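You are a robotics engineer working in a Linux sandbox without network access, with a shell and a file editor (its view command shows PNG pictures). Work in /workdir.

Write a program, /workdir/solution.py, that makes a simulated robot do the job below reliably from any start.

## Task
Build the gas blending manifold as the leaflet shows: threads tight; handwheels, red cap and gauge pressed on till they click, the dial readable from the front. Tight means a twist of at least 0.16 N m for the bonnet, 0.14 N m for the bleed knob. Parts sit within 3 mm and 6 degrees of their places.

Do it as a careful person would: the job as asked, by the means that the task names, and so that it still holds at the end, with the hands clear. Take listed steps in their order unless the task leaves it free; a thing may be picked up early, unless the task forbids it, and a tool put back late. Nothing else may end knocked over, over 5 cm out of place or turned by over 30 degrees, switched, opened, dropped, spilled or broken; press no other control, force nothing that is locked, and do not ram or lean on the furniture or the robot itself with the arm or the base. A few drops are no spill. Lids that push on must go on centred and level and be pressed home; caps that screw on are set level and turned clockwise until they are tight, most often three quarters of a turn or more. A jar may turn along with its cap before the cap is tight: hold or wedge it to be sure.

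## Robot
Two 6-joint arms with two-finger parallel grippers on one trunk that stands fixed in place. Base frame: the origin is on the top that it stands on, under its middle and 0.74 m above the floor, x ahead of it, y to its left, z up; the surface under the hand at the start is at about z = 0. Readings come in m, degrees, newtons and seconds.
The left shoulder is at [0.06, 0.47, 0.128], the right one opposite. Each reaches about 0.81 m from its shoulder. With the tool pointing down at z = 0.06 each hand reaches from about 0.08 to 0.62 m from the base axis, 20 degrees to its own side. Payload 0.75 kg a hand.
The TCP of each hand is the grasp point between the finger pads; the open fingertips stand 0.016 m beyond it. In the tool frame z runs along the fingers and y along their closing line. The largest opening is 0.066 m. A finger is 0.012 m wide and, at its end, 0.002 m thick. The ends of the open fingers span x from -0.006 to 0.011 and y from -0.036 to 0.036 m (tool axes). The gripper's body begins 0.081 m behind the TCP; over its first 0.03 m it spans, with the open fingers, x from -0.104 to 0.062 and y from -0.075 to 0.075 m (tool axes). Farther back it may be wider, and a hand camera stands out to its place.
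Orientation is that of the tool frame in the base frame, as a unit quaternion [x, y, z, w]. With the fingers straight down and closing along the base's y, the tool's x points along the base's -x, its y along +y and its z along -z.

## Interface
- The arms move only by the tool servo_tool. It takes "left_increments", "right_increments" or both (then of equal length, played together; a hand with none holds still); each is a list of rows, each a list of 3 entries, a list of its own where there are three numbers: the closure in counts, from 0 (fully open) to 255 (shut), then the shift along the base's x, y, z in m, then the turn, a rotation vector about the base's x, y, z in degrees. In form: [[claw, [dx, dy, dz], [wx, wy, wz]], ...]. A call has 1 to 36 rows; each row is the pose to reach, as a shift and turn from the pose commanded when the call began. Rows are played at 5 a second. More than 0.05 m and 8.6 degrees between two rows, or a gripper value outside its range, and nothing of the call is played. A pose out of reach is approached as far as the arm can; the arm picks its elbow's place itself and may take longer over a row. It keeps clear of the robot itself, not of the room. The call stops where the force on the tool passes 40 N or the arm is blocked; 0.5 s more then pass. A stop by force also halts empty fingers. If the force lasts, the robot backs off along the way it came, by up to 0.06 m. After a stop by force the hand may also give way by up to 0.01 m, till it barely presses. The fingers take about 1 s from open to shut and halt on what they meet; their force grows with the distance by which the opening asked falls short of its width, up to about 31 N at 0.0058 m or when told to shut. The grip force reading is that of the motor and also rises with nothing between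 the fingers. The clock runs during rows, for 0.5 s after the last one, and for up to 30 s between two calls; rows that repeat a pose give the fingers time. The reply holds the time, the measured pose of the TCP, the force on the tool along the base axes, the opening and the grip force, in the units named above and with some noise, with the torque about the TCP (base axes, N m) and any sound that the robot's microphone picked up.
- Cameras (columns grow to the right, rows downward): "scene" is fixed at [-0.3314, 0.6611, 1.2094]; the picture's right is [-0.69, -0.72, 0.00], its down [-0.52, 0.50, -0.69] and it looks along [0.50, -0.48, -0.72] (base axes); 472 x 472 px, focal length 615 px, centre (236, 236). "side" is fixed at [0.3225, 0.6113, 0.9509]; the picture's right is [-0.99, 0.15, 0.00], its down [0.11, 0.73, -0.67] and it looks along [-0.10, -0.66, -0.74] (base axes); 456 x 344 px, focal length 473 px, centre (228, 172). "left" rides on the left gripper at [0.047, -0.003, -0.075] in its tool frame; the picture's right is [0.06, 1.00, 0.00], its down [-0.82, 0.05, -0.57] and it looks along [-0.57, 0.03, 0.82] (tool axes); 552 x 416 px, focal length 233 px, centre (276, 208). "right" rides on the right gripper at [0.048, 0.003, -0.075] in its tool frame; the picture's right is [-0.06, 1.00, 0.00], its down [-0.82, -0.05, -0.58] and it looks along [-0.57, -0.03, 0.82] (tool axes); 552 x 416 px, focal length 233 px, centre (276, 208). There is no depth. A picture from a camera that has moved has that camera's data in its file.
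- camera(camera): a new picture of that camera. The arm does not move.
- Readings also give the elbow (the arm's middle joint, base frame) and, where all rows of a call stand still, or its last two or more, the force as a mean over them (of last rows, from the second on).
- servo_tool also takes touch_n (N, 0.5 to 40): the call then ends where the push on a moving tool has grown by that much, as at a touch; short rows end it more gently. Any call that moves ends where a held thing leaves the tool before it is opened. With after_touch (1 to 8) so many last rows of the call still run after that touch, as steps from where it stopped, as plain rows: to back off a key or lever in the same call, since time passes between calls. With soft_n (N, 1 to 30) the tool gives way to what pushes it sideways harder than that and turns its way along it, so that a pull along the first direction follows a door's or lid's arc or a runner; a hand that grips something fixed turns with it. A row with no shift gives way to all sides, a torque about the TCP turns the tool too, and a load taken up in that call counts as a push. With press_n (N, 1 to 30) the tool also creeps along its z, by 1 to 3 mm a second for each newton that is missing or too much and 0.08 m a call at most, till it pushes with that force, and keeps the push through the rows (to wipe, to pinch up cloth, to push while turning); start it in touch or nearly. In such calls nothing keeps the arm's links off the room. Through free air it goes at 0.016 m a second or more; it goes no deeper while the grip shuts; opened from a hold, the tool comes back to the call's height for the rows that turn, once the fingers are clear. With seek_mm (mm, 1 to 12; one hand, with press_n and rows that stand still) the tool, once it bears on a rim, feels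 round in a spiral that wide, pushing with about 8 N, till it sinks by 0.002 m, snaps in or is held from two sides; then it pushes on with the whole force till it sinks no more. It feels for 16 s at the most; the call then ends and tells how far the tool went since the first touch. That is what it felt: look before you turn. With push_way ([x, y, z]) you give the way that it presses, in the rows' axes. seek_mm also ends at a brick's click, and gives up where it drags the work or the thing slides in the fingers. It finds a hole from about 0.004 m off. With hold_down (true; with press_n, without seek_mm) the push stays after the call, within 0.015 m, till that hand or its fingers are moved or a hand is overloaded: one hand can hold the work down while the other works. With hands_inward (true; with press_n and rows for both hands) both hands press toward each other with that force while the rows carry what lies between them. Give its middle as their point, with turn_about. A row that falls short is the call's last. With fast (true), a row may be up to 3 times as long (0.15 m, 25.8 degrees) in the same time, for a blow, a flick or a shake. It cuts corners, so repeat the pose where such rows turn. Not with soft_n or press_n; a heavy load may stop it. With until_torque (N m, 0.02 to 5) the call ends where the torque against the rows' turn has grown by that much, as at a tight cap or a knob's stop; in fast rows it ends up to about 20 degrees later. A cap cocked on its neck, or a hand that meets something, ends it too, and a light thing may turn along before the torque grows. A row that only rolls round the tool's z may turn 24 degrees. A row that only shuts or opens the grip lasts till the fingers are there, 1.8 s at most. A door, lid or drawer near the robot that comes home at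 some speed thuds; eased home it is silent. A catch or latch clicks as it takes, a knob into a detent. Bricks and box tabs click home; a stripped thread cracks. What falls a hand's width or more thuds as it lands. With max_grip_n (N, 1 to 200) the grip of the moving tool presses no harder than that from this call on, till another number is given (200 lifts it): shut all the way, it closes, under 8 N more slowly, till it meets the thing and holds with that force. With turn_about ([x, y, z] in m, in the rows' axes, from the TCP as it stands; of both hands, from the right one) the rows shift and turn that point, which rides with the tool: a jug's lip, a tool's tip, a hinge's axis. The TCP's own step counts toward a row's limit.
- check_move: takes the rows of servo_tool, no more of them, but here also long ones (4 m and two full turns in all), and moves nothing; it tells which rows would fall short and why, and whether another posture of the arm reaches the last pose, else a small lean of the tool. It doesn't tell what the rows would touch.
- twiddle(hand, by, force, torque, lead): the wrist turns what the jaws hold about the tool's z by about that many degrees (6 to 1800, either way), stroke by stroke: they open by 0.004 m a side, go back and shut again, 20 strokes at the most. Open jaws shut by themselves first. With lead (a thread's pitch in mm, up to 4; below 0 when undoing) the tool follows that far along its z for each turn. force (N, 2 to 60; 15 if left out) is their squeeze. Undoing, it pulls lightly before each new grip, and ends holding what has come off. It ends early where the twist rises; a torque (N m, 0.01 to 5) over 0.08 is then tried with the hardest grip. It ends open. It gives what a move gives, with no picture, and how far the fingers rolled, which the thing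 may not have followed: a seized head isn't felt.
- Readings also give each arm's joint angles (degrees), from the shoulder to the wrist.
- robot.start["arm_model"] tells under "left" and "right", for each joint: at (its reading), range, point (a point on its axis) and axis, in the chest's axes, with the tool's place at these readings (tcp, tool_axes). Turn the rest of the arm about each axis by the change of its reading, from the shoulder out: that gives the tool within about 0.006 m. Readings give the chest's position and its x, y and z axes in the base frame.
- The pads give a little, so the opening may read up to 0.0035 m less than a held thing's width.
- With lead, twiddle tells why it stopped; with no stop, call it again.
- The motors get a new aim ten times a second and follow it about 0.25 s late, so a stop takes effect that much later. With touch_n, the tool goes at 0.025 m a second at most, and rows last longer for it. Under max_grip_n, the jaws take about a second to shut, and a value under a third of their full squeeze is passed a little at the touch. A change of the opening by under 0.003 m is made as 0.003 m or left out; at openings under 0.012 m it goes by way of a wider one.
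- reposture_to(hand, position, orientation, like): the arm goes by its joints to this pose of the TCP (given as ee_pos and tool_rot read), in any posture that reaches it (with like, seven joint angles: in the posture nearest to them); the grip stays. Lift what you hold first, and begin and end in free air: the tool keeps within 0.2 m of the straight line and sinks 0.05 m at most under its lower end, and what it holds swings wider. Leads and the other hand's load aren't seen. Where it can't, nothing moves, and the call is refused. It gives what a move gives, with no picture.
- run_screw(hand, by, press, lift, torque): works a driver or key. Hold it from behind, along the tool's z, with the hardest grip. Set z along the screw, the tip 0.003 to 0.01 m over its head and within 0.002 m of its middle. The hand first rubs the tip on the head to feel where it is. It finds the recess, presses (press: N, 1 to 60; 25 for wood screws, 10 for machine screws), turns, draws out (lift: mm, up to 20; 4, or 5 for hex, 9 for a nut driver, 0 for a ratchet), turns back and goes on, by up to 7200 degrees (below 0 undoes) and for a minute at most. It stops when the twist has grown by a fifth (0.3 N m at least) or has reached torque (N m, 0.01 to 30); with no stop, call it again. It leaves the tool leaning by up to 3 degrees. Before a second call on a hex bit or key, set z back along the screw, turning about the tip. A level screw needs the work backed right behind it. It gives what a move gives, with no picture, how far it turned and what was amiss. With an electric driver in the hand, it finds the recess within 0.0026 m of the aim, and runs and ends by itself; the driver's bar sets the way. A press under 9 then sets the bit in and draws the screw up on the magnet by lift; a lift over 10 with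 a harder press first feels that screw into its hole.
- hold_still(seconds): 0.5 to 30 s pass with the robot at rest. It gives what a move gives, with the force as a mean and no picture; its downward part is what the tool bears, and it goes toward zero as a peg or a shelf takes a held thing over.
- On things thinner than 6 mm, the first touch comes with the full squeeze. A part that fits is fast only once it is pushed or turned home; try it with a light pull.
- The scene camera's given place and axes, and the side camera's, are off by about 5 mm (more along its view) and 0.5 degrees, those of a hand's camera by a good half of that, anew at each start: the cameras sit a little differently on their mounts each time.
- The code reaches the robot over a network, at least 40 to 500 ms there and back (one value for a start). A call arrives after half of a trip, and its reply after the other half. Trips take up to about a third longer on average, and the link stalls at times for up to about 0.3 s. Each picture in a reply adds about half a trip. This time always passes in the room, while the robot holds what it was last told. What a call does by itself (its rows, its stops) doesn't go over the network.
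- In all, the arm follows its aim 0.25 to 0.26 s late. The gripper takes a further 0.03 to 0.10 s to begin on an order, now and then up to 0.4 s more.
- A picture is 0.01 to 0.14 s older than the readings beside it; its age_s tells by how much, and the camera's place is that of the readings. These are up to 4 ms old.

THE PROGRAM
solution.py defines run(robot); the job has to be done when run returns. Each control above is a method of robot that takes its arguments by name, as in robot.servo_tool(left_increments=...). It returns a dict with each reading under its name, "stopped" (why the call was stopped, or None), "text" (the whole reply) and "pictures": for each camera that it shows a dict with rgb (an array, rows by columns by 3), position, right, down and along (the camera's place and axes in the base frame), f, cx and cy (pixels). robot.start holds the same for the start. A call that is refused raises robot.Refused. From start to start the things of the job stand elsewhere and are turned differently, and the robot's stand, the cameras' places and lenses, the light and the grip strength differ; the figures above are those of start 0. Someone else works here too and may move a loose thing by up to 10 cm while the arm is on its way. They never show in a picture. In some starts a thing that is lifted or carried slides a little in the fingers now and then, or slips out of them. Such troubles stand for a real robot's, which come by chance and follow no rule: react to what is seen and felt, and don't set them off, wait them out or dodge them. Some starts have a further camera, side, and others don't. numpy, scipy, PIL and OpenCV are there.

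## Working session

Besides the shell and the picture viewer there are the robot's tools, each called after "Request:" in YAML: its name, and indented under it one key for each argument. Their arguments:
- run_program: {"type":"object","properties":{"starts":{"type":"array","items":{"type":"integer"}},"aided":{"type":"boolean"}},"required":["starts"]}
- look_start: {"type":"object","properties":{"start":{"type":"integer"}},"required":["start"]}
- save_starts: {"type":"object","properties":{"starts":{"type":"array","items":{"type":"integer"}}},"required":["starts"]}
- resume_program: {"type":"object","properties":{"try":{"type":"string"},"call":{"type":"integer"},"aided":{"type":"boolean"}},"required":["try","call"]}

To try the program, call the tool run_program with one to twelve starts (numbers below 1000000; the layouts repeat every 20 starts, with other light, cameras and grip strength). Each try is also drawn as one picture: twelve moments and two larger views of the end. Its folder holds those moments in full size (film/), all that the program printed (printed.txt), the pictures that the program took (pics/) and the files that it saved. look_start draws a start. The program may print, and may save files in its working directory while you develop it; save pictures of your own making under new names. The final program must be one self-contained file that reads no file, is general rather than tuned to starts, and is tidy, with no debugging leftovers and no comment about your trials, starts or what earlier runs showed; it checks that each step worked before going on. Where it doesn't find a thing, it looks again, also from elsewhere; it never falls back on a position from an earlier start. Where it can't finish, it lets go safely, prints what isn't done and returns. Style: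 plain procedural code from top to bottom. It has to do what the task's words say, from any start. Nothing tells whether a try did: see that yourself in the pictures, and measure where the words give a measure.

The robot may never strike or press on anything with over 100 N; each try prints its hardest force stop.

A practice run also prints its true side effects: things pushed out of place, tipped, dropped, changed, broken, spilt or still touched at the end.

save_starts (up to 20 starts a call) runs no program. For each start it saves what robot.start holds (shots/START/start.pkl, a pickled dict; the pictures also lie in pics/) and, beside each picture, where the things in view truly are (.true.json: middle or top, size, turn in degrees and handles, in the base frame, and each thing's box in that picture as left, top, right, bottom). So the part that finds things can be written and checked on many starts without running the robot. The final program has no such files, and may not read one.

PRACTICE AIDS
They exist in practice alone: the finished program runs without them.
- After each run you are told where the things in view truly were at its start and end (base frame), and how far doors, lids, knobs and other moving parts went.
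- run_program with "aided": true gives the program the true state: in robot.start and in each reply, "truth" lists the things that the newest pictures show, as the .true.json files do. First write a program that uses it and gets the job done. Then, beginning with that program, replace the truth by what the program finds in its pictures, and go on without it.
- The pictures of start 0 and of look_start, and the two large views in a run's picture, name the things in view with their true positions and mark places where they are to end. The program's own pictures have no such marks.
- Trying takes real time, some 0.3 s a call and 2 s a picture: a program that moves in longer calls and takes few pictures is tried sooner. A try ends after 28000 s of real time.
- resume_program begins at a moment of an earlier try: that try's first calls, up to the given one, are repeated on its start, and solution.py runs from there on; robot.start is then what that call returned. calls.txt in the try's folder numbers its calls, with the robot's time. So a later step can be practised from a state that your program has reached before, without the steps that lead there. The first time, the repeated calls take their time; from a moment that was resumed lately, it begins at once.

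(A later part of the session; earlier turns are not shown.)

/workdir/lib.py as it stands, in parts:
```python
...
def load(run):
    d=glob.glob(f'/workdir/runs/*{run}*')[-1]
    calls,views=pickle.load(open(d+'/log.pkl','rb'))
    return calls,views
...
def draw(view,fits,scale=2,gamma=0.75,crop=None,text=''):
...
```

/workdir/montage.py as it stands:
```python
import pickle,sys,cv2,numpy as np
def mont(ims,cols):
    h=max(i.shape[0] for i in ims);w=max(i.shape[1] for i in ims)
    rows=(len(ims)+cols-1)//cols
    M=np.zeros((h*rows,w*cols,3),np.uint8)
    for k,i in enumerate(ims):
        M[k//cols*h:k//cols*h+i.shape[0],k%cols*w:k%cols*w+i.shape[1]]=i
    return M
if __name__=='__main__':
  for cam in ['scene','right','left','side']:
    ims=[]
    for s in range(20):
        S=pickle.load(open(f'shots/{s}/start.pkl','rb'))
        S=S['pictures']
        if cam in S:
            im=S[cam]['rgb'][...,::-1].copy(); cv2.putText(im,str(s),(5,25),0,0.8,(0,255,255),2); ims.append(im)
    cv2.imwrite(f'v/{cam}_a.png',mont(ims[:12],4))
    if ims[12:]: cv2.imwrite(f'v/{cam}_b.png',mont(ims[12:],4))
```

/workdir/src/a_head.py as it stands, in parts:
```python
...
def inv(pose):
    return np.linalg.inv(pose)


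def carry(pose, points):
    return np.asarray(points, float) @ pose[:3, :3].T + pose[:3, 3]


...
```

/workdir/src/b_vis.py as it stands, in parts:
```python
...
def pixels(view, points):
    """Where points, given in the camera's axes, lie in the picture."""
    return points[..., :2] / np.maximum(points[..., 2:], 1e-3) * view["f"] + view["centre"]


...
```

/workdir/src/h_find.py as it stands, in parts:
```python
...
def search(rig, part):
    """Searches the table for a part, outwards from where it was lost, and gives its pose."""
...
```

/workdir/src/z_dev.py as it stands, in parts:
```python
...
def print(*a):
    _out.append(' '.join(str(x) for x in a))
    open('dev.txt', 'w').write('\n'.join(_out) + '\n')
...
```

Request:
run_program:
  starts: [0,1,2,5,6,7]
  aided: true

```text
start 0: the program ran to its end; ended at 464 s after 236 calls; force stops 1, the hardest at 60 N; side effects: none; picture: runs/027_start0/film.png
truly, at the start (base frame, m): manifold block middle [0.324, -0.256, 0.033], turned -90.0 degrees; valve seat middle [0.248, 0.1, 0.017], turned -90.0 degrees; valve stem middle [0.306, 0.1, 0.024], turned -90.0 degrees; stem packing middle [0.366, 0.1, 0.02], turned -90.0 degrees; valve seat middle [0.248, 0.045, 0.017], turned -90.0 degrees; valve stem middle [0.306, 0.045, 0.024], turned -90.0 degrees; stem packing middle [0.366, 0.045, 0.02], turned -90.0 degrees; valve seat middle [0.248, -0.01, 0.017], turned -90.0 degrees; valve stem middle [0.306, -0.01, 0.024], turned -90.0 degrees; stem packing middle [0.366, -0.01, 0.02], turned -90.0 degrees; bonnet middle [0.248, -0.473, 0.025], turned -90.0 degrees; black handwheel middle [0.312, -0.535, 0.018], turned -90.0 degrees; bonnet middle [0.248, -0.535, 0.025], turned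 -90.0 degrees; green handwheel middle [0.312, -0.597, 0.018], turned -90.0 degrees; bonnet middle [0.248, -0.597, 0.025], turned -90.0 degrees; orange handwheel middle [0.312, -0.473, 0.018], turned -90.0 degrees
truly, at the end (base frame, m): manifold block middle [0.324, -0.256, 0.033], turned -90.0 degrees; valve seat middle [0.248, 0.1, 0.017], turned -90.0 degrees; valve stem middle [0.306, 0.1, 0.024], turned -90.0 degrees; valve seat middle [0.21, 0.0, 0.014], turned 157.0 degrees; valve stem middle [0.431, -0.188, 0.006], turned -60.0 degrees; valve seat middle [0.264, -0.052, 0.009], turned -110.0 degrees; valve stem middle [0.254, -0.202, 0.006], turned -67.0 degrees; bonnet middle [0.25, -0.472, 0.025], turned -90.0 degrees; black handwheel middle [0.316, -0.536, 0.018], turned -90.0 degrees; bonnet middle [0.249, -0.534, 0.025], turned -90.0 degrees; green handwheel middle [0.323, -0.498, 0.034], turned -101.0 degrees; bonnet middle [0.248, -0.597, 0.025], turned -90.0 degrees; orange handwheel middle [0.314, -0.473, 0.018], turned -88.0 degrees; bleed knob middle [0.399, 0.041, 0.019], turned -92.0 degrees; red outlet cap middle [0.413, 0.009, 0.017], turned -103.0 degrees; line gauge middle [0.366, -0.485, 0.03], turned -89.0 degrees
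[236 v77] END 11 463.8 real time 601

start 1: the program ran to its end; ended at 463 s after 242 calls; force stops 0; side effects: none; picture: runs/027_start1/film.png
truly, at the start (base frame, m): manifold block middle [0.302, -0.249, 0.033], turned -86.0 degrees; valve seat middle [0.248, 0.1, 0.017], turned -90.0 degrees; valve stem middle [0.306, 0.1, 0.024], turned -90.0 degrees; stem packing middle [0.366, 0.1, 0.02], turned -90.0 degrees; valve seat middle [0.248, 0.045, 0.017], turned -90.0 degrees; valve stem middle [0.306, 0.045, 0.024], turned -90.0 degrees; stem packing middle [0.366, 0.045, 0.02], turned -90.0 degrees; valve seat middle [0.248, -0.01, 0.017], turned -90.0 degrees; valve stem middle [0.306, -0.01, 0.024], turned -90.0 degrees; stem packing middle [0.366, -0.01, 0.02], turned -90.0 degrees; bonnet middle [0.248, -0.473, 0.025], turned -90.0 degrees; black handwheel middle [0.312, -0.535, 0.018], turned -90.0 degrees; bonnet middle [0.248, -0.535, 0.025], turned -90.0 degrees; green handwheel middle [0.312, -0.597, 0.018], turned -90.0 degrees; bonnet middle [0.248, -0.597, 0.025], turned -90.0 degrees; orange handwheel middle [0.312, -0.473, 0.018], turned -90.0 degrees
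truly, at the end (base frame, m): manifold block middle [0.302, -0.249, 0.033], turned -86.0 degrees; valve seat middle [0.246, 0.098, 0.017], turned -90.0 degrees; valve stem middle [0.304, 0.098, 0.024], turned -90.0 degrees; stem packing middle [0.364, 0.098, 0.02], turned -90.0 degrees; valve seat middle [0.289, -0.02, 0.014], turned -137.0 degrees; stem packing middle [0.364, 0.043, 0.02], turned -90.0 degrees; valve seat middle [0.246, -0.013, 0.017], turned -90.0 degrees; valve stem middle [0.219, -0.005, 0.014], turned 109.0 degrees; stem packing middle [0.376, -0.006, 0.016], turned -42.0 degrees; bonnet middle [0.248, -0.473, 0.025], turned -91.0 degrees; black handwheel middle [0.31, -0.552, 0.018], turned -92.0 degrees; bonnet middle [0.167, -0.366, 0.014], turned -88.0 degrees; green handwheel middle [0.311, -0.515, 0.028], turned -92.0 degrees; bonnet middle [0.247, -0.597, 0.025], turned -90.0 degrees; orange handwheel middle [0.311, -0.472, 0.018], turned -90.0 degrees; bleed knob middle [0.41, 0.079, 0.019], turned -92.0 degrees
[242 v79] END 8 462.6 real time 597

start 2: the program ran to its end; ended at 424 s after 248 calls; force stops 0; side effects: none; picture: runs/027_start2/film.png
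truly, at the start (base frame, m): manifold block middle [0.294, -0.24, 0.033], turned -94.0 degrees; valve seat middle [0.248, 0.1, 0.017], turned -90.0 degrees; valve stem middle [0.306, 0.1, 0.024], turned -90.0 degrees; stem packing middle [0.366, 0.1, 0.02], turned -90.0 degrees; valve seat middle [0.248, 0.045, 0.017], turned -90.0 degrees; valve stem middle [0.306, 0.045, 0.024], turned -90.0 degrees; stem packing middle [0.366, 0.045, 0.02], turned -90.0 degrees; valve seat middle [0.248, -0.01, 0.017], turned -90.0 degrees; valve stem middle [0.306, -0.01, 0.024], turned -90.0 degrees; stem packing middle [0.366, -0.01, 0.02], turned -90.0 degrees; bonnet middle [0.248, -0.473, 0.025], turned -90.0 degrees; black handwheel middle [0.312, -0.535, 0.018], turned -90.0 degrees; bonnet middle [0.248, -0.535, 0.025], turned -90.0 degrees; green handwheel middle [0.312, -0.597, 0.018], turned -90.0 degrees; bonnet middle [0.248, -0.597, 0.025], turned -90.0 degrees; orange handwheel middle [0.312, -0.473, 0.018], turned -90.0 degrees
truly, at the end (base frame, m): manifold block middle [0.294, -0.24, 0.033], turned -94.0 degrees; valve seat middle [0.248, 0.099, 0.017], turned -90.0 degrees; valve stem middle [0.306, 0.099, 0.024], turned -90.0 degrees; stem packing middle [0.366, 0.099, 0.02], turned -90.0 degrees; valve seat middle [0.166, 0.017, 0.006], turned -84.0 degrees; valve stem middle [0.303, -0.113, 0.063], turned -108.0 degrees; stem packing middle [0.366, 0.044, 0.02], turned -90.0 degrees; valve seat middle [0.237, -0.02, 0.017], turned -25.0 degrees; valve stem middle [0.28, -0.052, 0.006], turned -106.0 degrees; stem packing middle [0.347, -0.093, 0.014], turned -97.0 degrees; bonnet middle [0.248, -0.473, 0.025], turned -90.0 degrees; black handwheel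 middle [0.462, -0.213, 0.02], turned 87.0 degrees; bonnet middle [0.246, -0.535, 0.025], turned -90.0 degrees; green handwheel middle [0.297, -0.427, 0.02], turned -175.0 degrees; bonnet middle [0.248, -0.597, 0.025], turned -90.0 degrees; orange handwheel middle [0.312, -0.473, 0.018], turned -90.0 degrees
[248 v83] END 9 423.3 real time 564

start 5: the program ran to its end; ended at 398 s after 218 calls; force stops 0; side effects: none; picture: runs/027_start5/film.png
truly, at the start (base frame, m): manifold block middle [0.323, -0.24, 0.033], turned -90.0 degrees; valve seat middle [0.248, 0.1, 0.017], turned -90.0 degrees; valve stem middle [0.306, 0.1, 0.024], turned -90.0 degrees; stem packing middle [0.366, 0.1, 0.02], turned -90.0 degrees; valve seat middle [0.248, 0.045, 0.017], turned -90.0 degrees; valve stem middle [0.306, 0.045, 0.024], turned -90.0 degrees; stem packing middle [0.366, 0.045, 0.02], turned -90.0 degrees; valve seat middle [0.248, -0.01, 0.017], turned -90.0 degrees; valve stem middle [0.306, -0.01, 0.024], turned -90.0 degrees; stem packing middle [0.366, -0.01, 0.02], turned -90.0 degrees; bonnet middle [0.248, -0.473, 0.025], turned -90.0 degrees; black handwheel middle [0.312, -0.535, 0.018], turned -90.0 degrees; bonnet middle [0.248, -0.535, 0.025], turned -90.0 degrees; green handwheel middle [0.312, -0.597, 0.018], turned -90.0 degrees; bonnet middle [0.248, -0.597, 0.025], turned -90.0 degrees; orange handwheel middle [0.312, -0.473, 0.018], turned -90.0 degrees
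truly, at the end (base frame, m): manifold block middle [0.323, -0.24, 0.033], turned -90.0 degrees; valve seat middle [0.248, 0.1, 0.017], turned -90.0 degrees; valve stem middle [0.306, 0.1, 0.024], turned -90.0 degrees; stem packing middle [0.365, 0.1, 0.02], turned -90.0 degrees; valve seat middle [0.051, 0.027, 0.006], turned 0.0 degrees; valve stem middle [0.338, 0.004, 0.014], turned 54.0 degrees; stem packing middle [0.366, 0.045, 0.02], turned -90.0 degrees; valve seat middle [0.29, -0.137, 0.02], turned -89.0 degrees; valve stem middle [0.309, -0.012, 0.017], turned -108.0 degrees; bonnet middle [0.285, -0.364, 0.028], turned -90.0 degrees; black handwheel middle [0.316, -0.457, 0.039], turned -87.0 degrees; bonnet middle [0.32, -0.569, 0.025], turned -92.0 degrees; green handwheel middle [0.318, -0.427, 0.015], turned -90.0 degrees; bonnet middle [0.248, -0.597, 0.025], turned -90.0 degrees; orange handwheel middle [0.312, -0.475, 0.018], turned -90.0 degrees; bleed knob middle [0.385, 0.097, 0.024], turned -136.0 degrees
[218 v72] END 8 397.6 real time 505

start 6: the program ran to its end; ended at 382 s after 233 calls; force stops 0; side effects: none; picture: runs/027_start6/film.png
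truly, at the start (base frame, m): manifold block middle [0.326, -0.249, 0.033], turned -89.0 degrees; valve seat middle [0.248, 0.1, 0.017], turned -90.0 degrees; valve stem middle [0.306, 0.1, 0.024], turned -90.0 degrees; stem packing middle [0.366, 0.1, 0.02], turned -90.0 degrees; valve seat middle [0.248, 0.045, 0.017], turned -90.0 degrees; valve stem middle [0.306, 0.045, 0.024], turned -90.0 degrees; stem packing middle [0.366, 0.045, 0.02], turned -90.0 degrees; valve seat middle [0.248, -0.01, 0.017], turned -90.0 degrees; valve stem middle [0.306, -0.01, 0.024], turned -90.0 degrees; stem packing middle [0.366, -0.01, 0.02], turned -90.0 degrees; bonnet middle [0.248, -0.473, 0.025], turned -90.0 degrees; black handwheel middle [0.312, -0.535, 0.018], turned -90.0 degrees; bonnet middle [0.248, -0.535, 0.025], turned -90.0 degrees; green handwheel middle [0.312, -0.597, 0.018], turned -90.0 degrees; bonnet middle [0.248, -0.597, 0.025], turned -90.0 degrees; orange handwheel middle [0.312, -0.473, 0.018], turned -90.0 degrees
truly, at the end (base frame, m): manifold block middle [0.326, -0.249, 0.033], turned -89.0 degrees; valve seat middle [0.247, 0.099, 0.017], turned -90.0 degrees; valve stem middle [0.305, 0.099, 0.024], turned -90.0 degrees; stem packing middle [0.365, 0.099, 0.02], turned -90.0 degrees; valve seat middle [0.27, -0.156, 0.009], turned -86.0 degrees; stem packing middle [0.364, 0.045, 0.02], turned -88.0 degrees; valve seat middle [0.16, -0.09, 0.006], turned 117.0 degrees; valve stem middle [0.369, -0.058, 0.006], turned -155.0 degrees; stem packing middle [0.39, 0.079, 0.011], turned 14.0 degrees; bonnet middle [0.246, -0.383, 0.014], turned -131.0 degrees; black handwheel middle [0.312, -0.535, 0.018], turned -90.0 degrees; bonnet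 middle [0.288, -0.394, 0.028], turned -91.0 degrees; green handwheel middle [0.314, -0.54, 0.038], turned -90.0 degrees; bonnet middle [0.248, -0.597, 0.025], turned -90.0 degrees; orange handwheel middle [0.312, -0.473, 0.018], turned -90.0 degrees; bleed knob middle [0.411, 0.082, 0.019], turned -94.0 degrees
[233 v78] END 8 381.6 real time 515

start 7: the program ran to its end; ended at 450 s after 252 calls; force stops 0; side effects: none; picture: runs/027_start7/film.png
truly, at the start (base frame, m): manifold block middle [0.323, -0.242, 0.033], turned -97.0 degrees; valve seat middle [0.248, 0.1, 0.017], turned -90.0 degrees; valve stem middle [0.306, 0.1, 0.024], turned -90.0 degrees; stem packing middle [0.366, 0.1, 0.02], turned -90.0 degrees; valve seat middle [0.248, 0.045, 0.017], turned -90.0 degrees; valve stem middle [0.306, 0.045, 0.024], turned -90.0 degrees; stem packing middle [0.366, 0.045, 0.02], turned -90.0 degrees; valve seat middle [0.248, -0.01, 0.017], turned -90.0 degrees; valve stem middle [0.306, -0.01, 0.024], turned -90.0 degrees; stem packing middle [0.366, -0.01, 0.02], turned -90.0 degrees; bonnet middle [0.248, -0.473, 0.025], turned -90.0 degrees; black handwheel middle [0.312, -0.535, 0.018], turned -90.0 degrees; bonnet middle [0.248, -0.535, 0.025], turned -90.0 degrees; green handwheel middle [0.312, -0.597, 0.018], turned -90.0 degrees; bonnet middle [0.248, -0.597, 0.025], turned -90.0 degrees; orange handwheel middle [0.312, -0.473, 0.018], turned -90.0 degrees
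truly, at the end (base frame, m): manifold block middle [0.323, -0.242, 0.033], turned -97.0 degrees; valve seat middle [0.248, 0.1, 0.017], turned -90.0 degrees; valve stem middle [0.306, 0.1, 0.024], turned -90.0 degrees; stem packing middle [0.366, 0.1, 0.02], turned -90.0 degrees; valve seat middle [0.214, -0.087, 0.006], turned 47.0 degrees; valve stem middle [0.334, 0.003, 0.014], turned -175.0 degrees; stem packing middle [0.366, 0.045, 0.02], turned -90.0 degrees; valve seat middle [0.127, 0.032, 0.006], turned 178.0 degrees; valve stem middle [0.288, -0.058, 0.006], turned -102.0 degrees; stem packing middle [0.413, 0.002, 0.011], turned 127.0 degrees; bonnet middle [0.264, -0.507, 0.022], turned 174.0 degrees; black handwheel middle [0.313, -0.534, 0.018], turned -90.0 degrees; bonnet middle [0.221, -0.482, 0.022], turned 137.0 degrees; green handwheel middle [0.308, -0.43, 0.02], turned 179.0 degrees; bonnet middle [0.248, -0.597, 0.025], turned -90.0 degrees; orange handwheel middle [0.312, -0.473, 0.018], turned -90.0 degrees
[252 v83] END 9 450.1 real time 589
```

```bash
cd /workdir && python - <<'EOF'
import pickle,glob,numpy as np
from types import SimpleNamespace
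np.set_printoptions(precision=0,suppress=True)
rows=[]
for d in sorted(glob.glob('runs/027_*')):
    for e in pickle.load(open(d+'/drops.pkl','rb')):
        t=e['truth']; c=np.array(t['centre'])*1000
        rows.append((e['kind'].split()[-1],d[-2:],e['at'],c,t['tilt'],t['yaw'],round(np.linalg.norm((c-e['at'])[:2])),t['foot_top_z'],e['views']))
for r in sorted(rows,key=lambda r:r[0]): print(*r)
EOF
grep -h "TROUBLE\|pick failed\|None" runs/027_*/dev.txt | cut -c1-200
```

```text
bonnet t0 [ 247. -471.  157.] [ 250. -472.   25.] 0 -90.0 3 [0.008, 0.042] [38, 39, 40]
bonnet t0 [ 248. -533.  126.] [ 250. -472.   25.] 0 -90.0 61 [0.008, 0.042] [63, 64, 65]
bonnet t1 [ 239. -464.  158.] [ 248. -473.   25.] 0 -91.0 12 [0.008, 0.042] [39, 40, 41]
bonnet t1 [ 274. -347.  156.] [ 248. -473.   25.] 0 -91.0 129 [0.008, 0.042] [65, 66, 67]
bonnet t2 [ 250. -471.  106.] [ 248. -473.   25.] 0 -90.0 3 [0.008, 0.042] [39, 40, 41]
bonnet t2 [ 251. -533.  103.] [ 248. -473.   25.] 0 -90.0 60 [0.008, 0.042] [69, 70, 71]
bonnet t5 [ 288. -375.  156.] [ 285. -364.   28.] 0 -90.0 11 [0.011, 0.045] [38, 39, 40]
bonnet t6 [ 272. -383.  158.] [ 246. -383.   14.] 91 -131.0 26 [-0.005, 0.032] [39, 40, 41]
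bonnet t6 [ 280. -388.  158.] [ 246. -383.   14.] 91 -131.0 34 [-0.005, 0.032] [64, 65, 66]
bonnet t7 [ 272. -416.  156.] [ 260. -506.   22.] 91 173.0 90 [0.003, 0.04] [39, 40, 41]
bonnet t7 [ 284. -408.  157.] [ 264. -507.   22.] 91 174.0 101 [0.003, 0.04] [69, 70, 71]
cap t0 [406.   9.  99.] [413.   9.  17.] 0 -103.0 7 [0.008, 0.027] [26, 27, 28]
gauge t0 [ 363. -479.  172.] [ 366. -485.   30.] 0 -89.0 6 [0.008, 0.052] [9, 10, 11]
knob t0 [393.  40. 146.] [399.  41.  19.] 0 -92.0 6 [0.008, 0.03] [16, 17, 18]
knob t5 [416.  75. 122.] [386.  98.  24.] 130 -137.0 38 [0.005, 0.044] [18, 19, 20]
packing t0 [ 348. -105.  140.] [ 354. -103.   14.] 0 -96.0 7 [0.011, 0.016] [44, 45, 46]
packing t1 [346.  -3. 103.] [366. 100.  20.] 0 -90.0 105 [0.017, 0.022] [45, 46, 47]
packing t2 [346. -95. 139.] [347. -93.  14.] 0 -97.0 2 [0.011, 0.016] [45, 46, 47]
packing t6 [348.  -6. 133.] [366. 100.  20.] 0 -90.0 108 [0.017, 0.022] [45, 46, 47]
packing t7 [366. -13.  80.] [413.   2.  11.] 0 126.0 49 [0.008, 0.013] [45, 46, 47]
seat t0 [258. -54. 152.] [264. -52.   9.] 0 -110.0 6 [0.0, 0.019] [56, 57, 58]
seat t0 [243.  44. 131.] [210.   0.  14.] 90 157.0 55 [0.006, 0.022] [75, 76, 77]
seat t1 [229.  -7. 133.] [248.  99.  17.] 0 -90.0 107 [0.008, 0.027] [57, 58, 59]
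seat t1 [226.  49. 142.] [246.  98.  17.] 0 -90.0 53 [0.008, 0.027] [77, 78, 79]
seat t2 [249. -13. 102.] [237. -20.  17.] 111 -25.0 14 [0.005, 0.028] [57, 58, 59]
seat t2 [250.  43. 141.] [166.  17.   6.] 90 -84.0 88 [-0.002, 0.014] [81, 82, 83]
seat t5 [ 293. -143.  155.] [ 290. -137.   20.] 0 -89.0 6 [0.011, 0.03] [51, 52, 53]
seat t5 [254.  42. 147.] [51. 27.  6.] 90 0.0 203 [-0.002, 0.014] [70, 71, 72]
seat t6 [244. -47. 149.] [248. 100.  17.] 0 -90.0 147 [0.008, 0.027] [57, 58, 59]
seat t6 [ 287. -154.  159.] [247.  99.  17.] 0 -90.0 256 [0.008, 0.027] [76, 77, 78]
seat t7 [250. -14. 117.] [127.  32.   6.] 90 178.0 132 [0.0, 0.012] [57, 58, 59]
seat t7 [285. -90. 155.] [214. -87.   6.] 90 47.0 71 [-0.002, 0.014] [81, 82, 83]
stem t0 [ 316. -186.  161.] [ 254. -202.    6.] 96 -67.0 64 [-0.005, 0.017] [50, 51, 52]
stem t0 [ 312. -135.  161.] [ 431. -188.    6.] 96 -60.0 130 [-0.003, 0.016] [69, 70, 71]
stem t1 [286.  -5. 123.] [306. 100.  24.] 0 -90.0 107 [0.008, 0.041] [51, 52, 53]
stem t1 [289. -92. 158.] [305.  99.  24.] 0 -90.0 191 [0.008, 0.041] [71, 72, 73]
stem t2 [307. -63. 157.] [280. -52.   6.] 96 -106.0 29 [-0.004, 0.016] [51, 52, 53]
stem t2 [ 303. -116.  158.] [ 303. -113.   63.] 0 -108.0 3 [0.047, 0.08] [75, 76, 77]
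stem t5 [309. -13. 138.] [309. -12.  17.] 90 -103.0 1 [0.01, 0.024] [45, 46, 47]
stem t5 [319. -80. 160.] [338.   4.  14.] 96 54.0 86 [0.003, 0.025] [64, 65, 66]
stem t6 [291.  -8. 101.] [306. 100.  24.] 0 -90.0 109 [0.008, 0.041] [51, 52, 53]
stem t6 [300. -86. 159.] [305.  99.  24.] 0 -90.0 185 [0.008, 0.041] [70, 71, 72]
stem t7 [307. -11. 145.] [288. -58.   6.] 96 -102.0 50 [-0.005, 0.017] [51, 52, 53]
stem t7 [307.  42. 109.] [334.   3.  14.] 96 -175.0 48 [0.004, 0.024] [75, 76, 77]
wheel t0 [ 316. -496.  148.] [ 316. -498.   38.] 0 -88.0 2 [0.028, 0.048] [32, 33, 34]
wheel t1 [ 307. -505.  149.] [ 311. -510.   35.] 33 -90.0 7 [0.016, 0.055] [33, 34, 35]
wheel t2 [ 309. -447.  147.] [ 297. -427.   20.] 90 -175.0 23 [-0.002, 0.043] [33, 34, 35]
wheel t2 [ 307. -392.  146.] [ 462. -213.   20.] 90 87.0 236 [0.001, 0.04] [63, 64, 65]
wheel t5 [ 323. -433.  145.] [ 318. -427.   15.] 15 -91.0 8 [0.0, 0.03] [32, 33, 34]
wheel t5 [ 321. -459.  147.] [ 316. -457.   39.] 2 -87.0 5 [0.028, 0.05] [57, 58, 59]
wheel t6 [ 312. -534.  148.] [ 314. -540.   38.] 0 -90.0 6 [0.028, 0.048] [33, 34, 35]
wheel t7 [ 323. -439.  147.] [ 308. -430.   20.] 90 179.0 17 [-0.005, 0.046] [33, 34, 35]
wheel t7 [ 318. -533.  112.] [ 313. -534.   18.] 0 -90.0 5 [0.008, 0.028] [63, 64, 65]
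[178 v59] pick failed the arm was stopped: stopped in row 7 (right hand): the force on the tool passed its limit at 60 N (the readings are from after the stop); the commanded pose is now the measured 
[34 v13] DROPPED gauge from [ 332.   -427.3   169.42] None
[56 v21] DROPPED knob from [391.47  90.79  99.61] None
[78 v29] DROPPED cap from [377.97   3.98 143.49] None
[181 v61] pick failed the black wheel is not where it was
[34 v13] DROPPED gauge from [ 389.28 -528.75  166.61] None
[55 v21] DROPPED knob from [347.09 -50.75 154.2 ] None
[77 v29] DROPPED cap from [412.56  10.03 137.77] None
[33 v13] DROPPED gauge from [ 373.42 -497.82  170.21] None
[77 v28] DROPPED cap from [393.58 -23.93 146.73] None
[118 v41] pick failed the packing is not where it was
[179 v60] pick failed the bonnet is not where it was
[33 v13] DROPPED gauge from [ 352.72 -460.76  171.09] None
[54 v21] DROPPED knob from [395.18  87.53 135.07] None
[77 v29] DROPPED cap from [393.95  13.22 119.76] None
[175 v60] pick failed the black wheel is not where it was
[34 v13] DROPPED gauge from [ 359.74 -472.24  169.11] None
[56 v21] DROPPED knob from [374.25 -41.31 152.82] None
[77 v29] DROPPED cap from [393.4  -24.65 146.17] None
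```

```bash
cd /workdir && cat > t39.py <<'EOF'
from lib import *
import re
ims=[]
for s in 0,1,2,5,6,7:
    calls,views=load(f'027_start{s}')
    txt=open(f'runs/027_start{s}/dev.txt').read()
    for kind in sys.argv[1:]:
        m=re.search(r'\[\d+ v(\d+)\] in hand', txt[txt.index('===== '+kind):])
        i=int(m.group(1))+1
        ims.append(draw(views[i],[],1,0.8,text=f'{s} {kind} v{i}'))
cv2.imwrite('v/a.png',mont(ims,3))
EOF
python t39.py gauge
```

```text
(no output)
```

View /workdir/v/a.png

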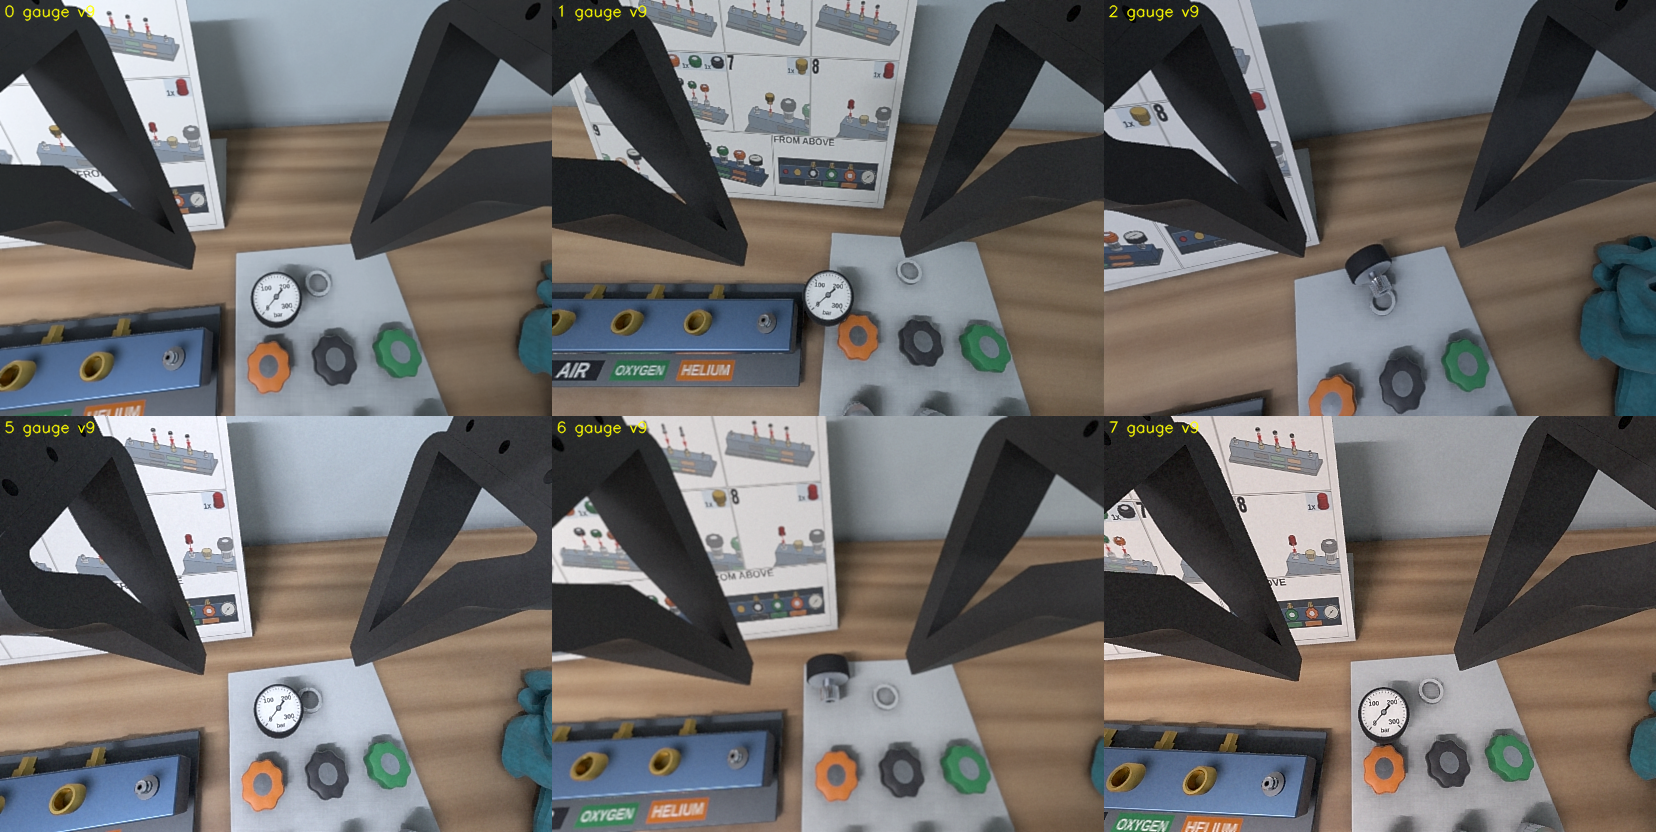

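```bash
cd /workdir && python t39.py knob cap && python - <<'EOF'
import cv2
im=cv2.imread('/workdir/v/a.png'); print(im.shape)
EOF
```

```text
(1664, 1656, 3)
```

View /workdir/v/a.png

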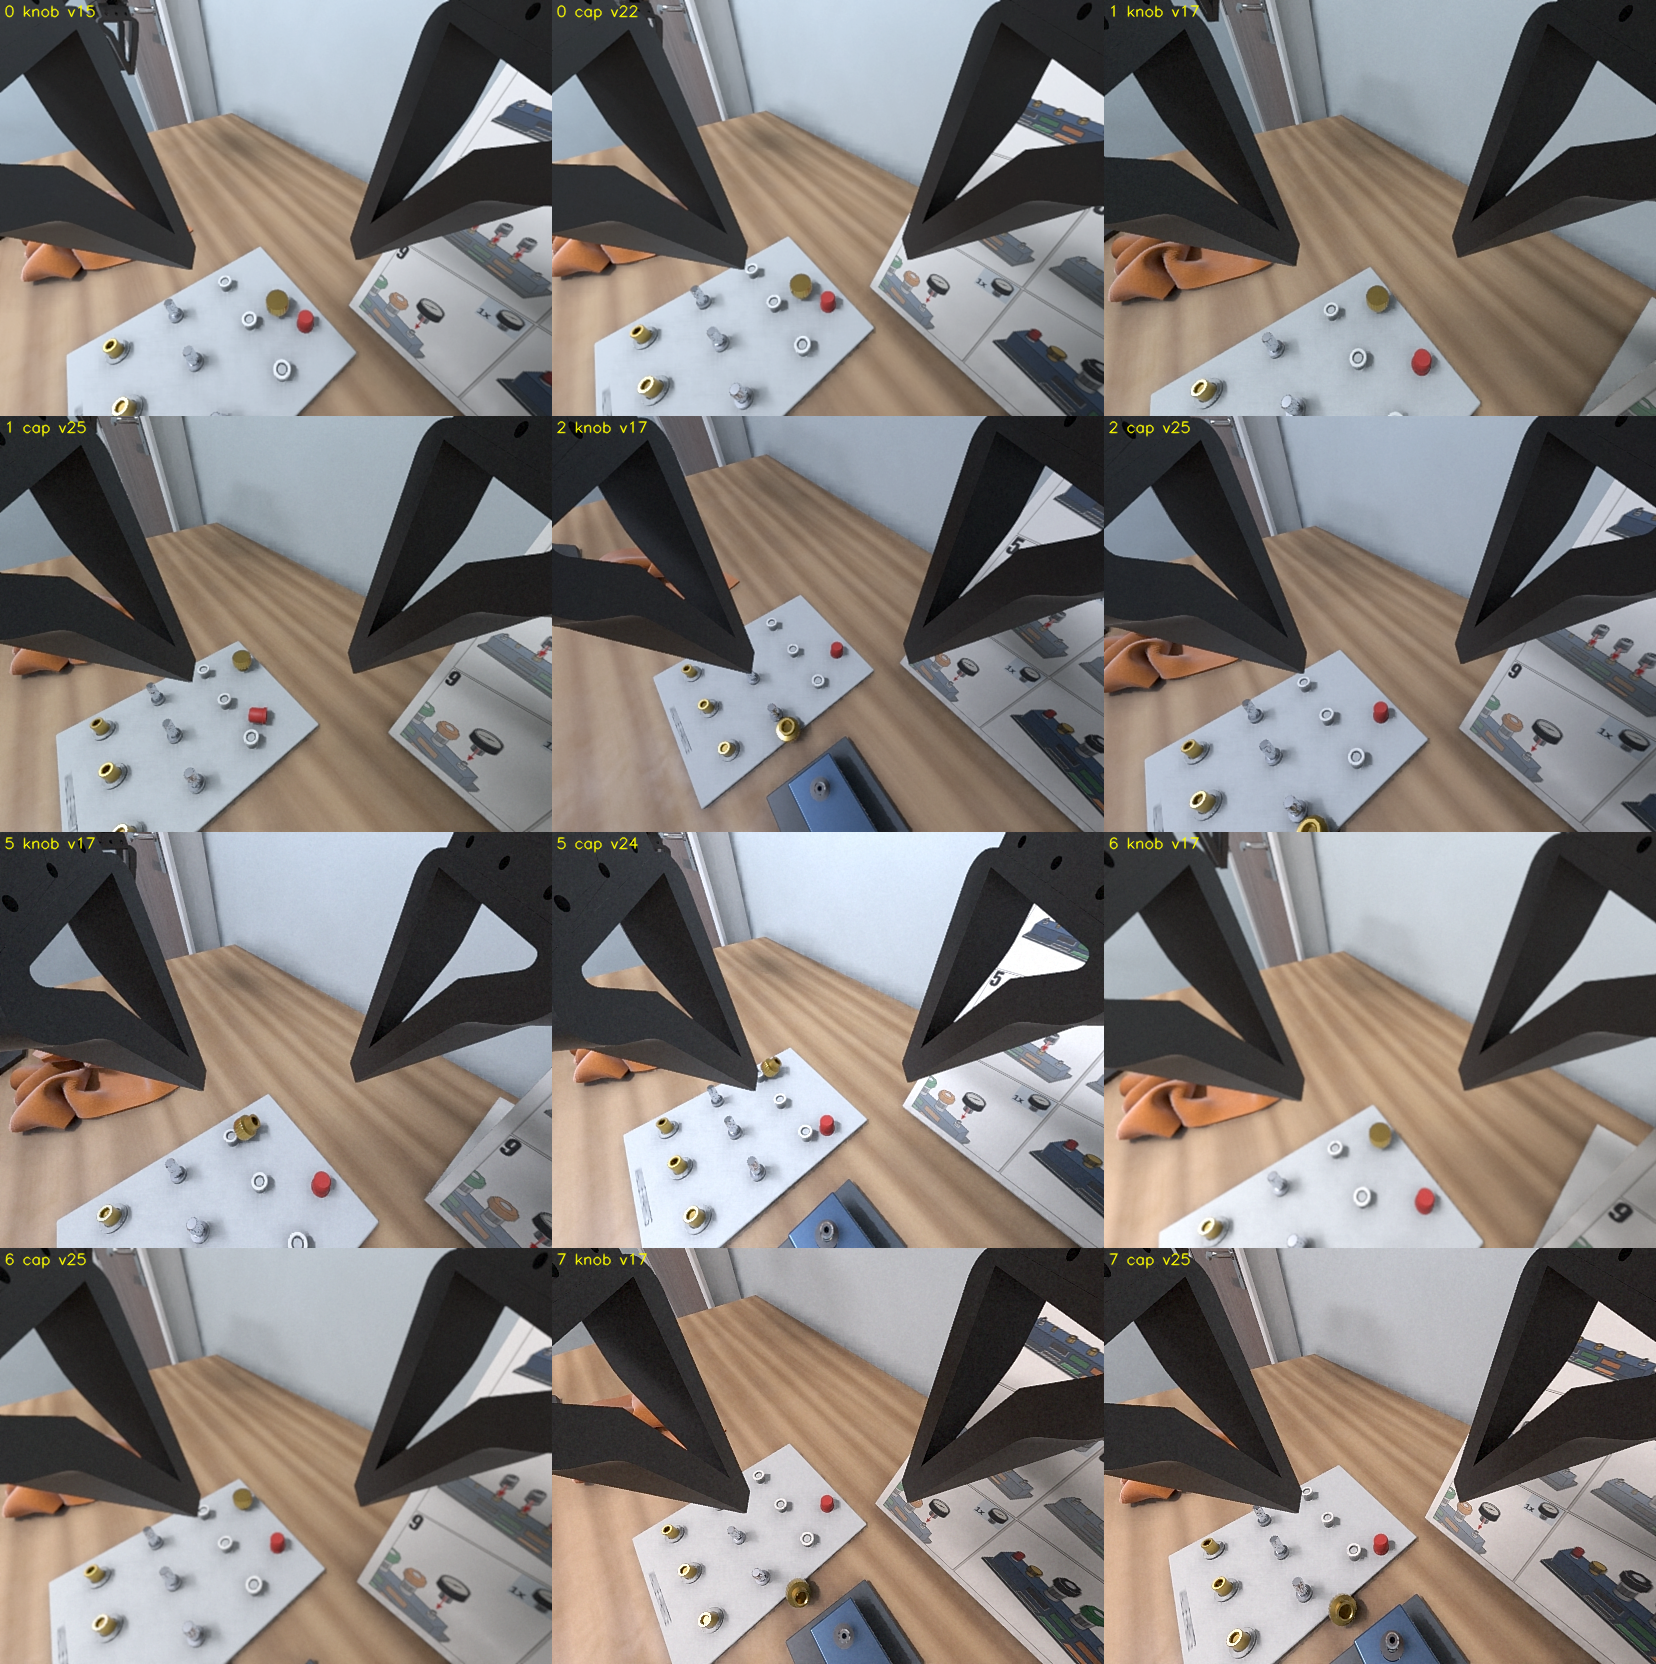

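```bash
cd /workdir && cat > t40.py <<'EOF'
from lib import *
ims=[]
for s in 0,1,2,5,6,7:
    calls,views=load(f'027_start{s}')
    for e in pickle.load(open(f'runs/027_start{s}/drops.pkl','rb')):
        t=e['truth']
        if t['tilt']>10 and e['kind'].split()[-1] in sys.argv[1:]:
            for i in e['views'][1:]:
                v=views[i]; p=carry(inv(v['camera']),np.array(t['centre'])*1000); c=pixels(v,p)
                ims.append(draw(v,[],3,0.8,crop=(*c,50),text=f"{s} {e['kind']} v{i} {t['tilt']} {t['yaw']}"))
cv2.imwrite('v/a.png',mont(ims,6)); print(len(ims))
EOF
python t40.py wheel bonnet knob seat
```

```text
32
```

View /workdir/v/a.png

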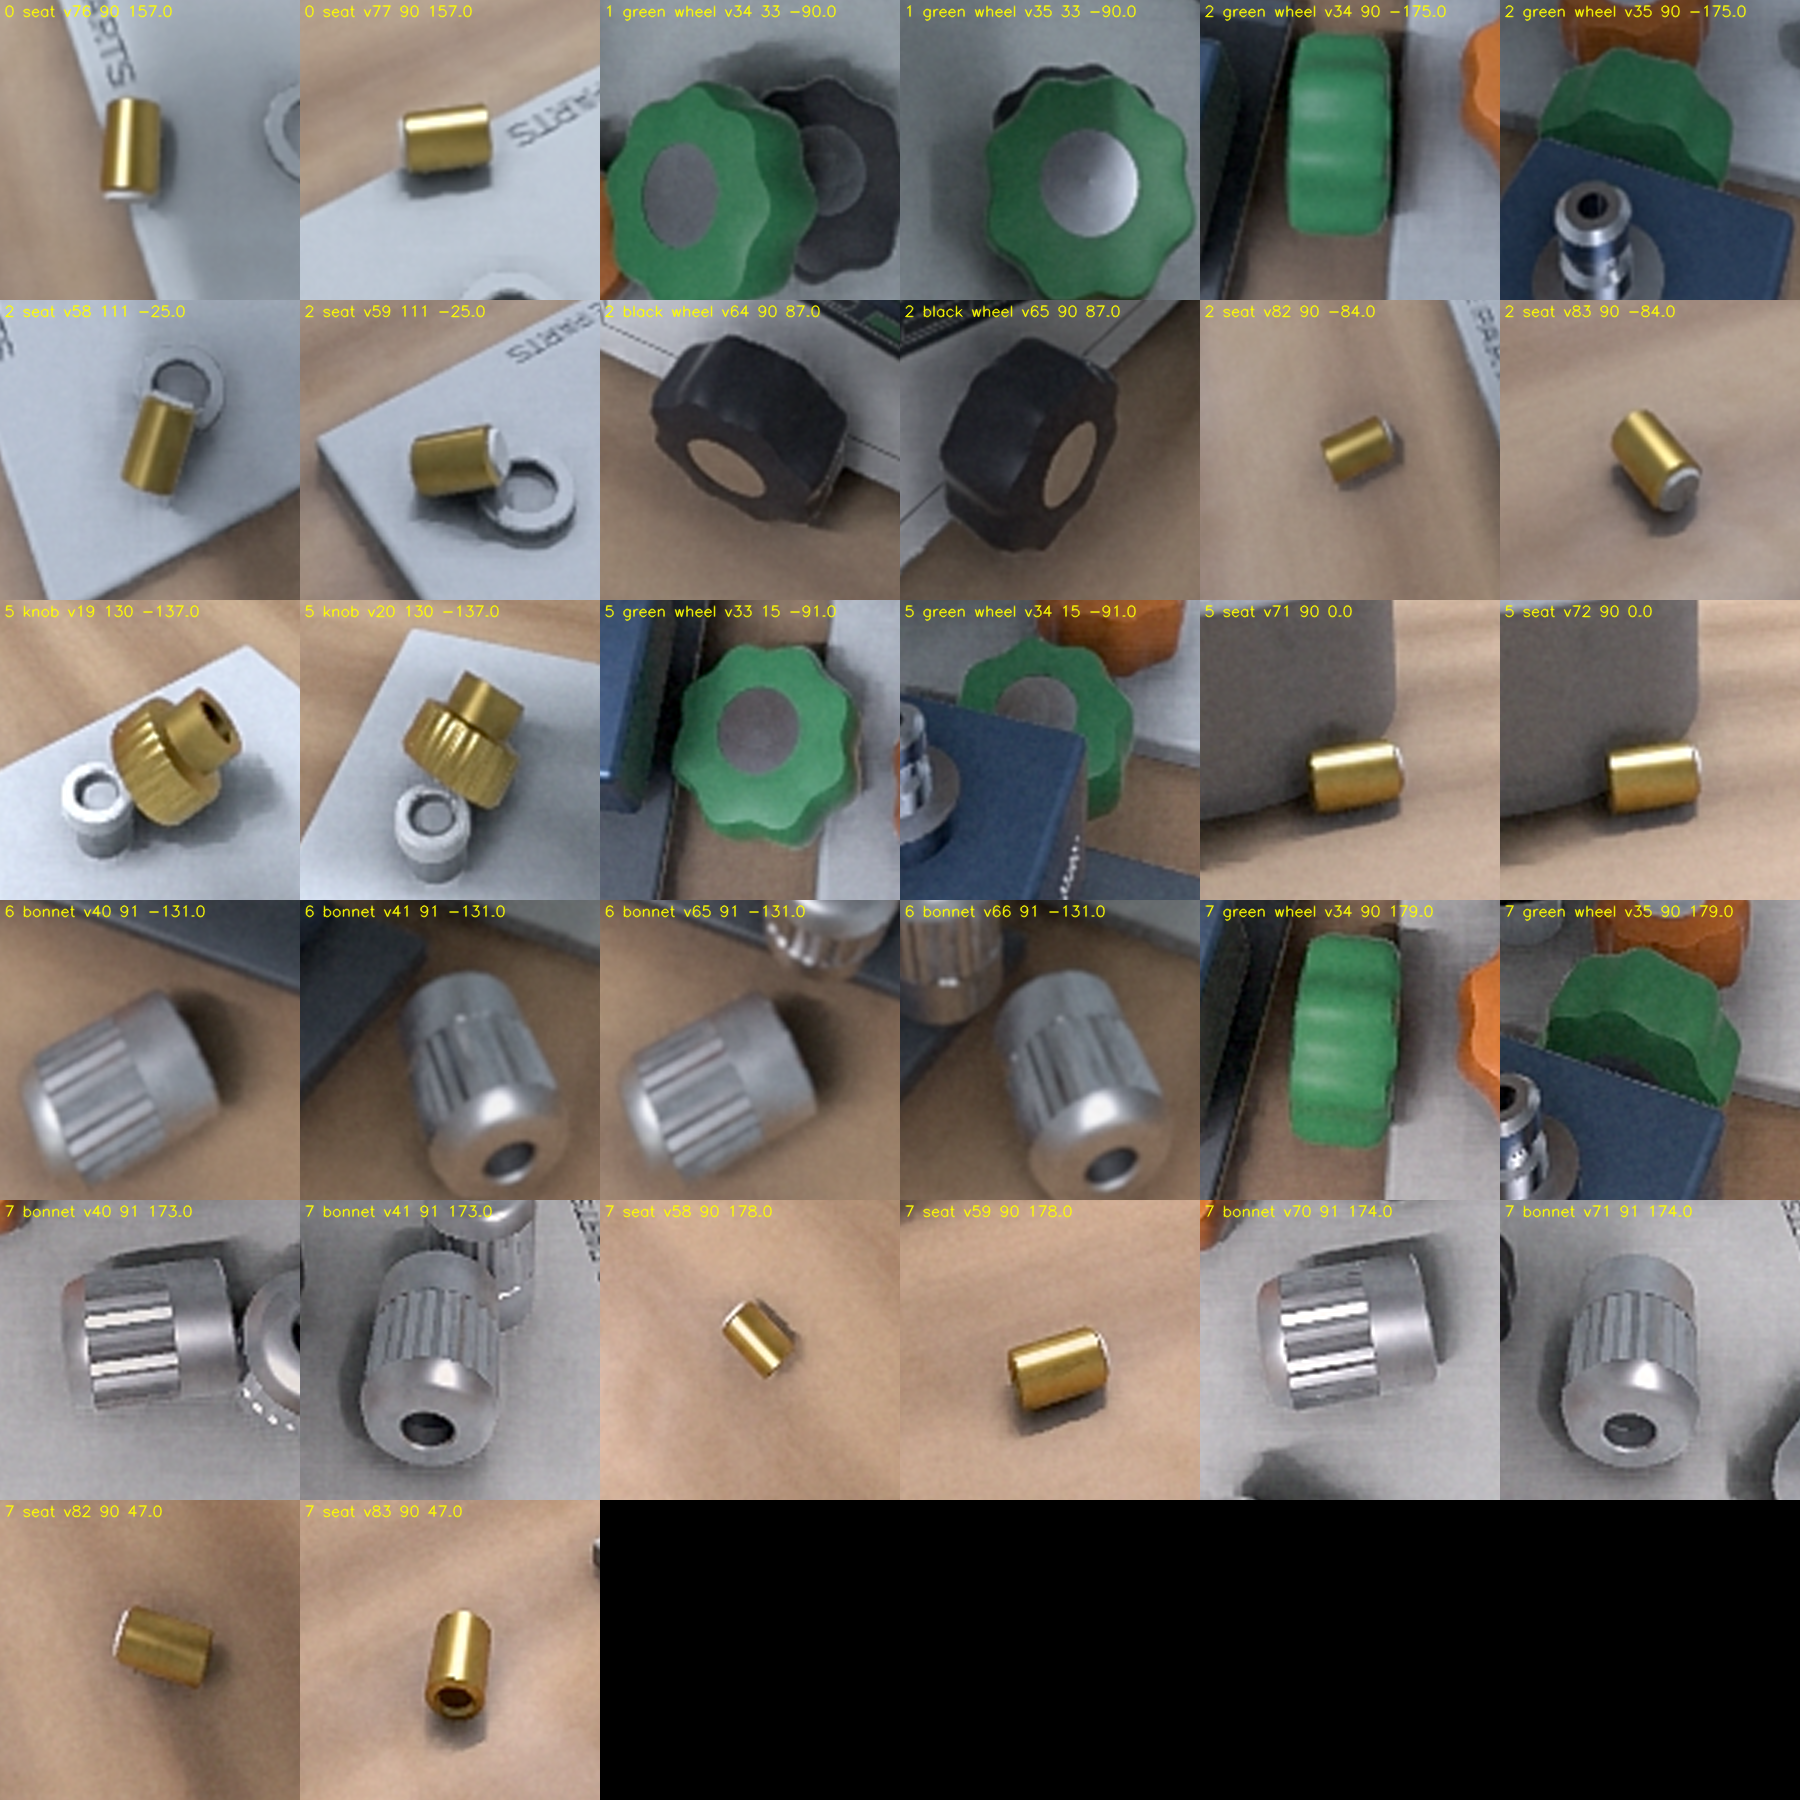

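```bash
cd /workdir && cat > t41.py <<'EOF'
from lib import *
ims=[]
def add(run,i,c,r=30,sc=5):
    calls,views=load(run); v=views[i]; h,w=v['rgb'].shape[:2]
    ims.append(cv2.resize(draw(v,[],sc,0.8,crop=(w-1-c[0],h-1-c[1],r),text=f'{run} {i}'),(400,400)))
add('027_start2',9,(1372-1104,272),45); add('027_start6',9,(828-552,680-416),45)
add('027_start2',17,(788-552,728-416)); add('027_start7',17,(800-552,1592-1248)); add('027_start7',25,(1344-1104,1611-1248)); add('027_start1',25,(258,716-416))
calls,views=load('025_start17')
v=views[130]; c=pixels(v,carry(inv(v['camera']),(499,-536,20))); ims.append(cv2.resize(draw(v,[],5,0.8,crop=(*c,45)),(400,400)))
for s,ii in (0,(51,52,70,71)),(7,(52,)):
    calls,views=load(f'027_start{s}')
    for e in pickle.load(open(f'runs/027_start{s}/drops.pkl','rb')):
        for i in e['views']:
            if i in ii:
                v=views[i]; c=pixels(v,carry(inv(v['camera']),np.array(e['truth']['centre'])*1000)); ims.append(draw(v,[],5,0.8,crop=(*c,40)))
cv2.imwrite('v/a.png',mont(ims,4))
EOF
python t41.py
```

```text
(no output)
```

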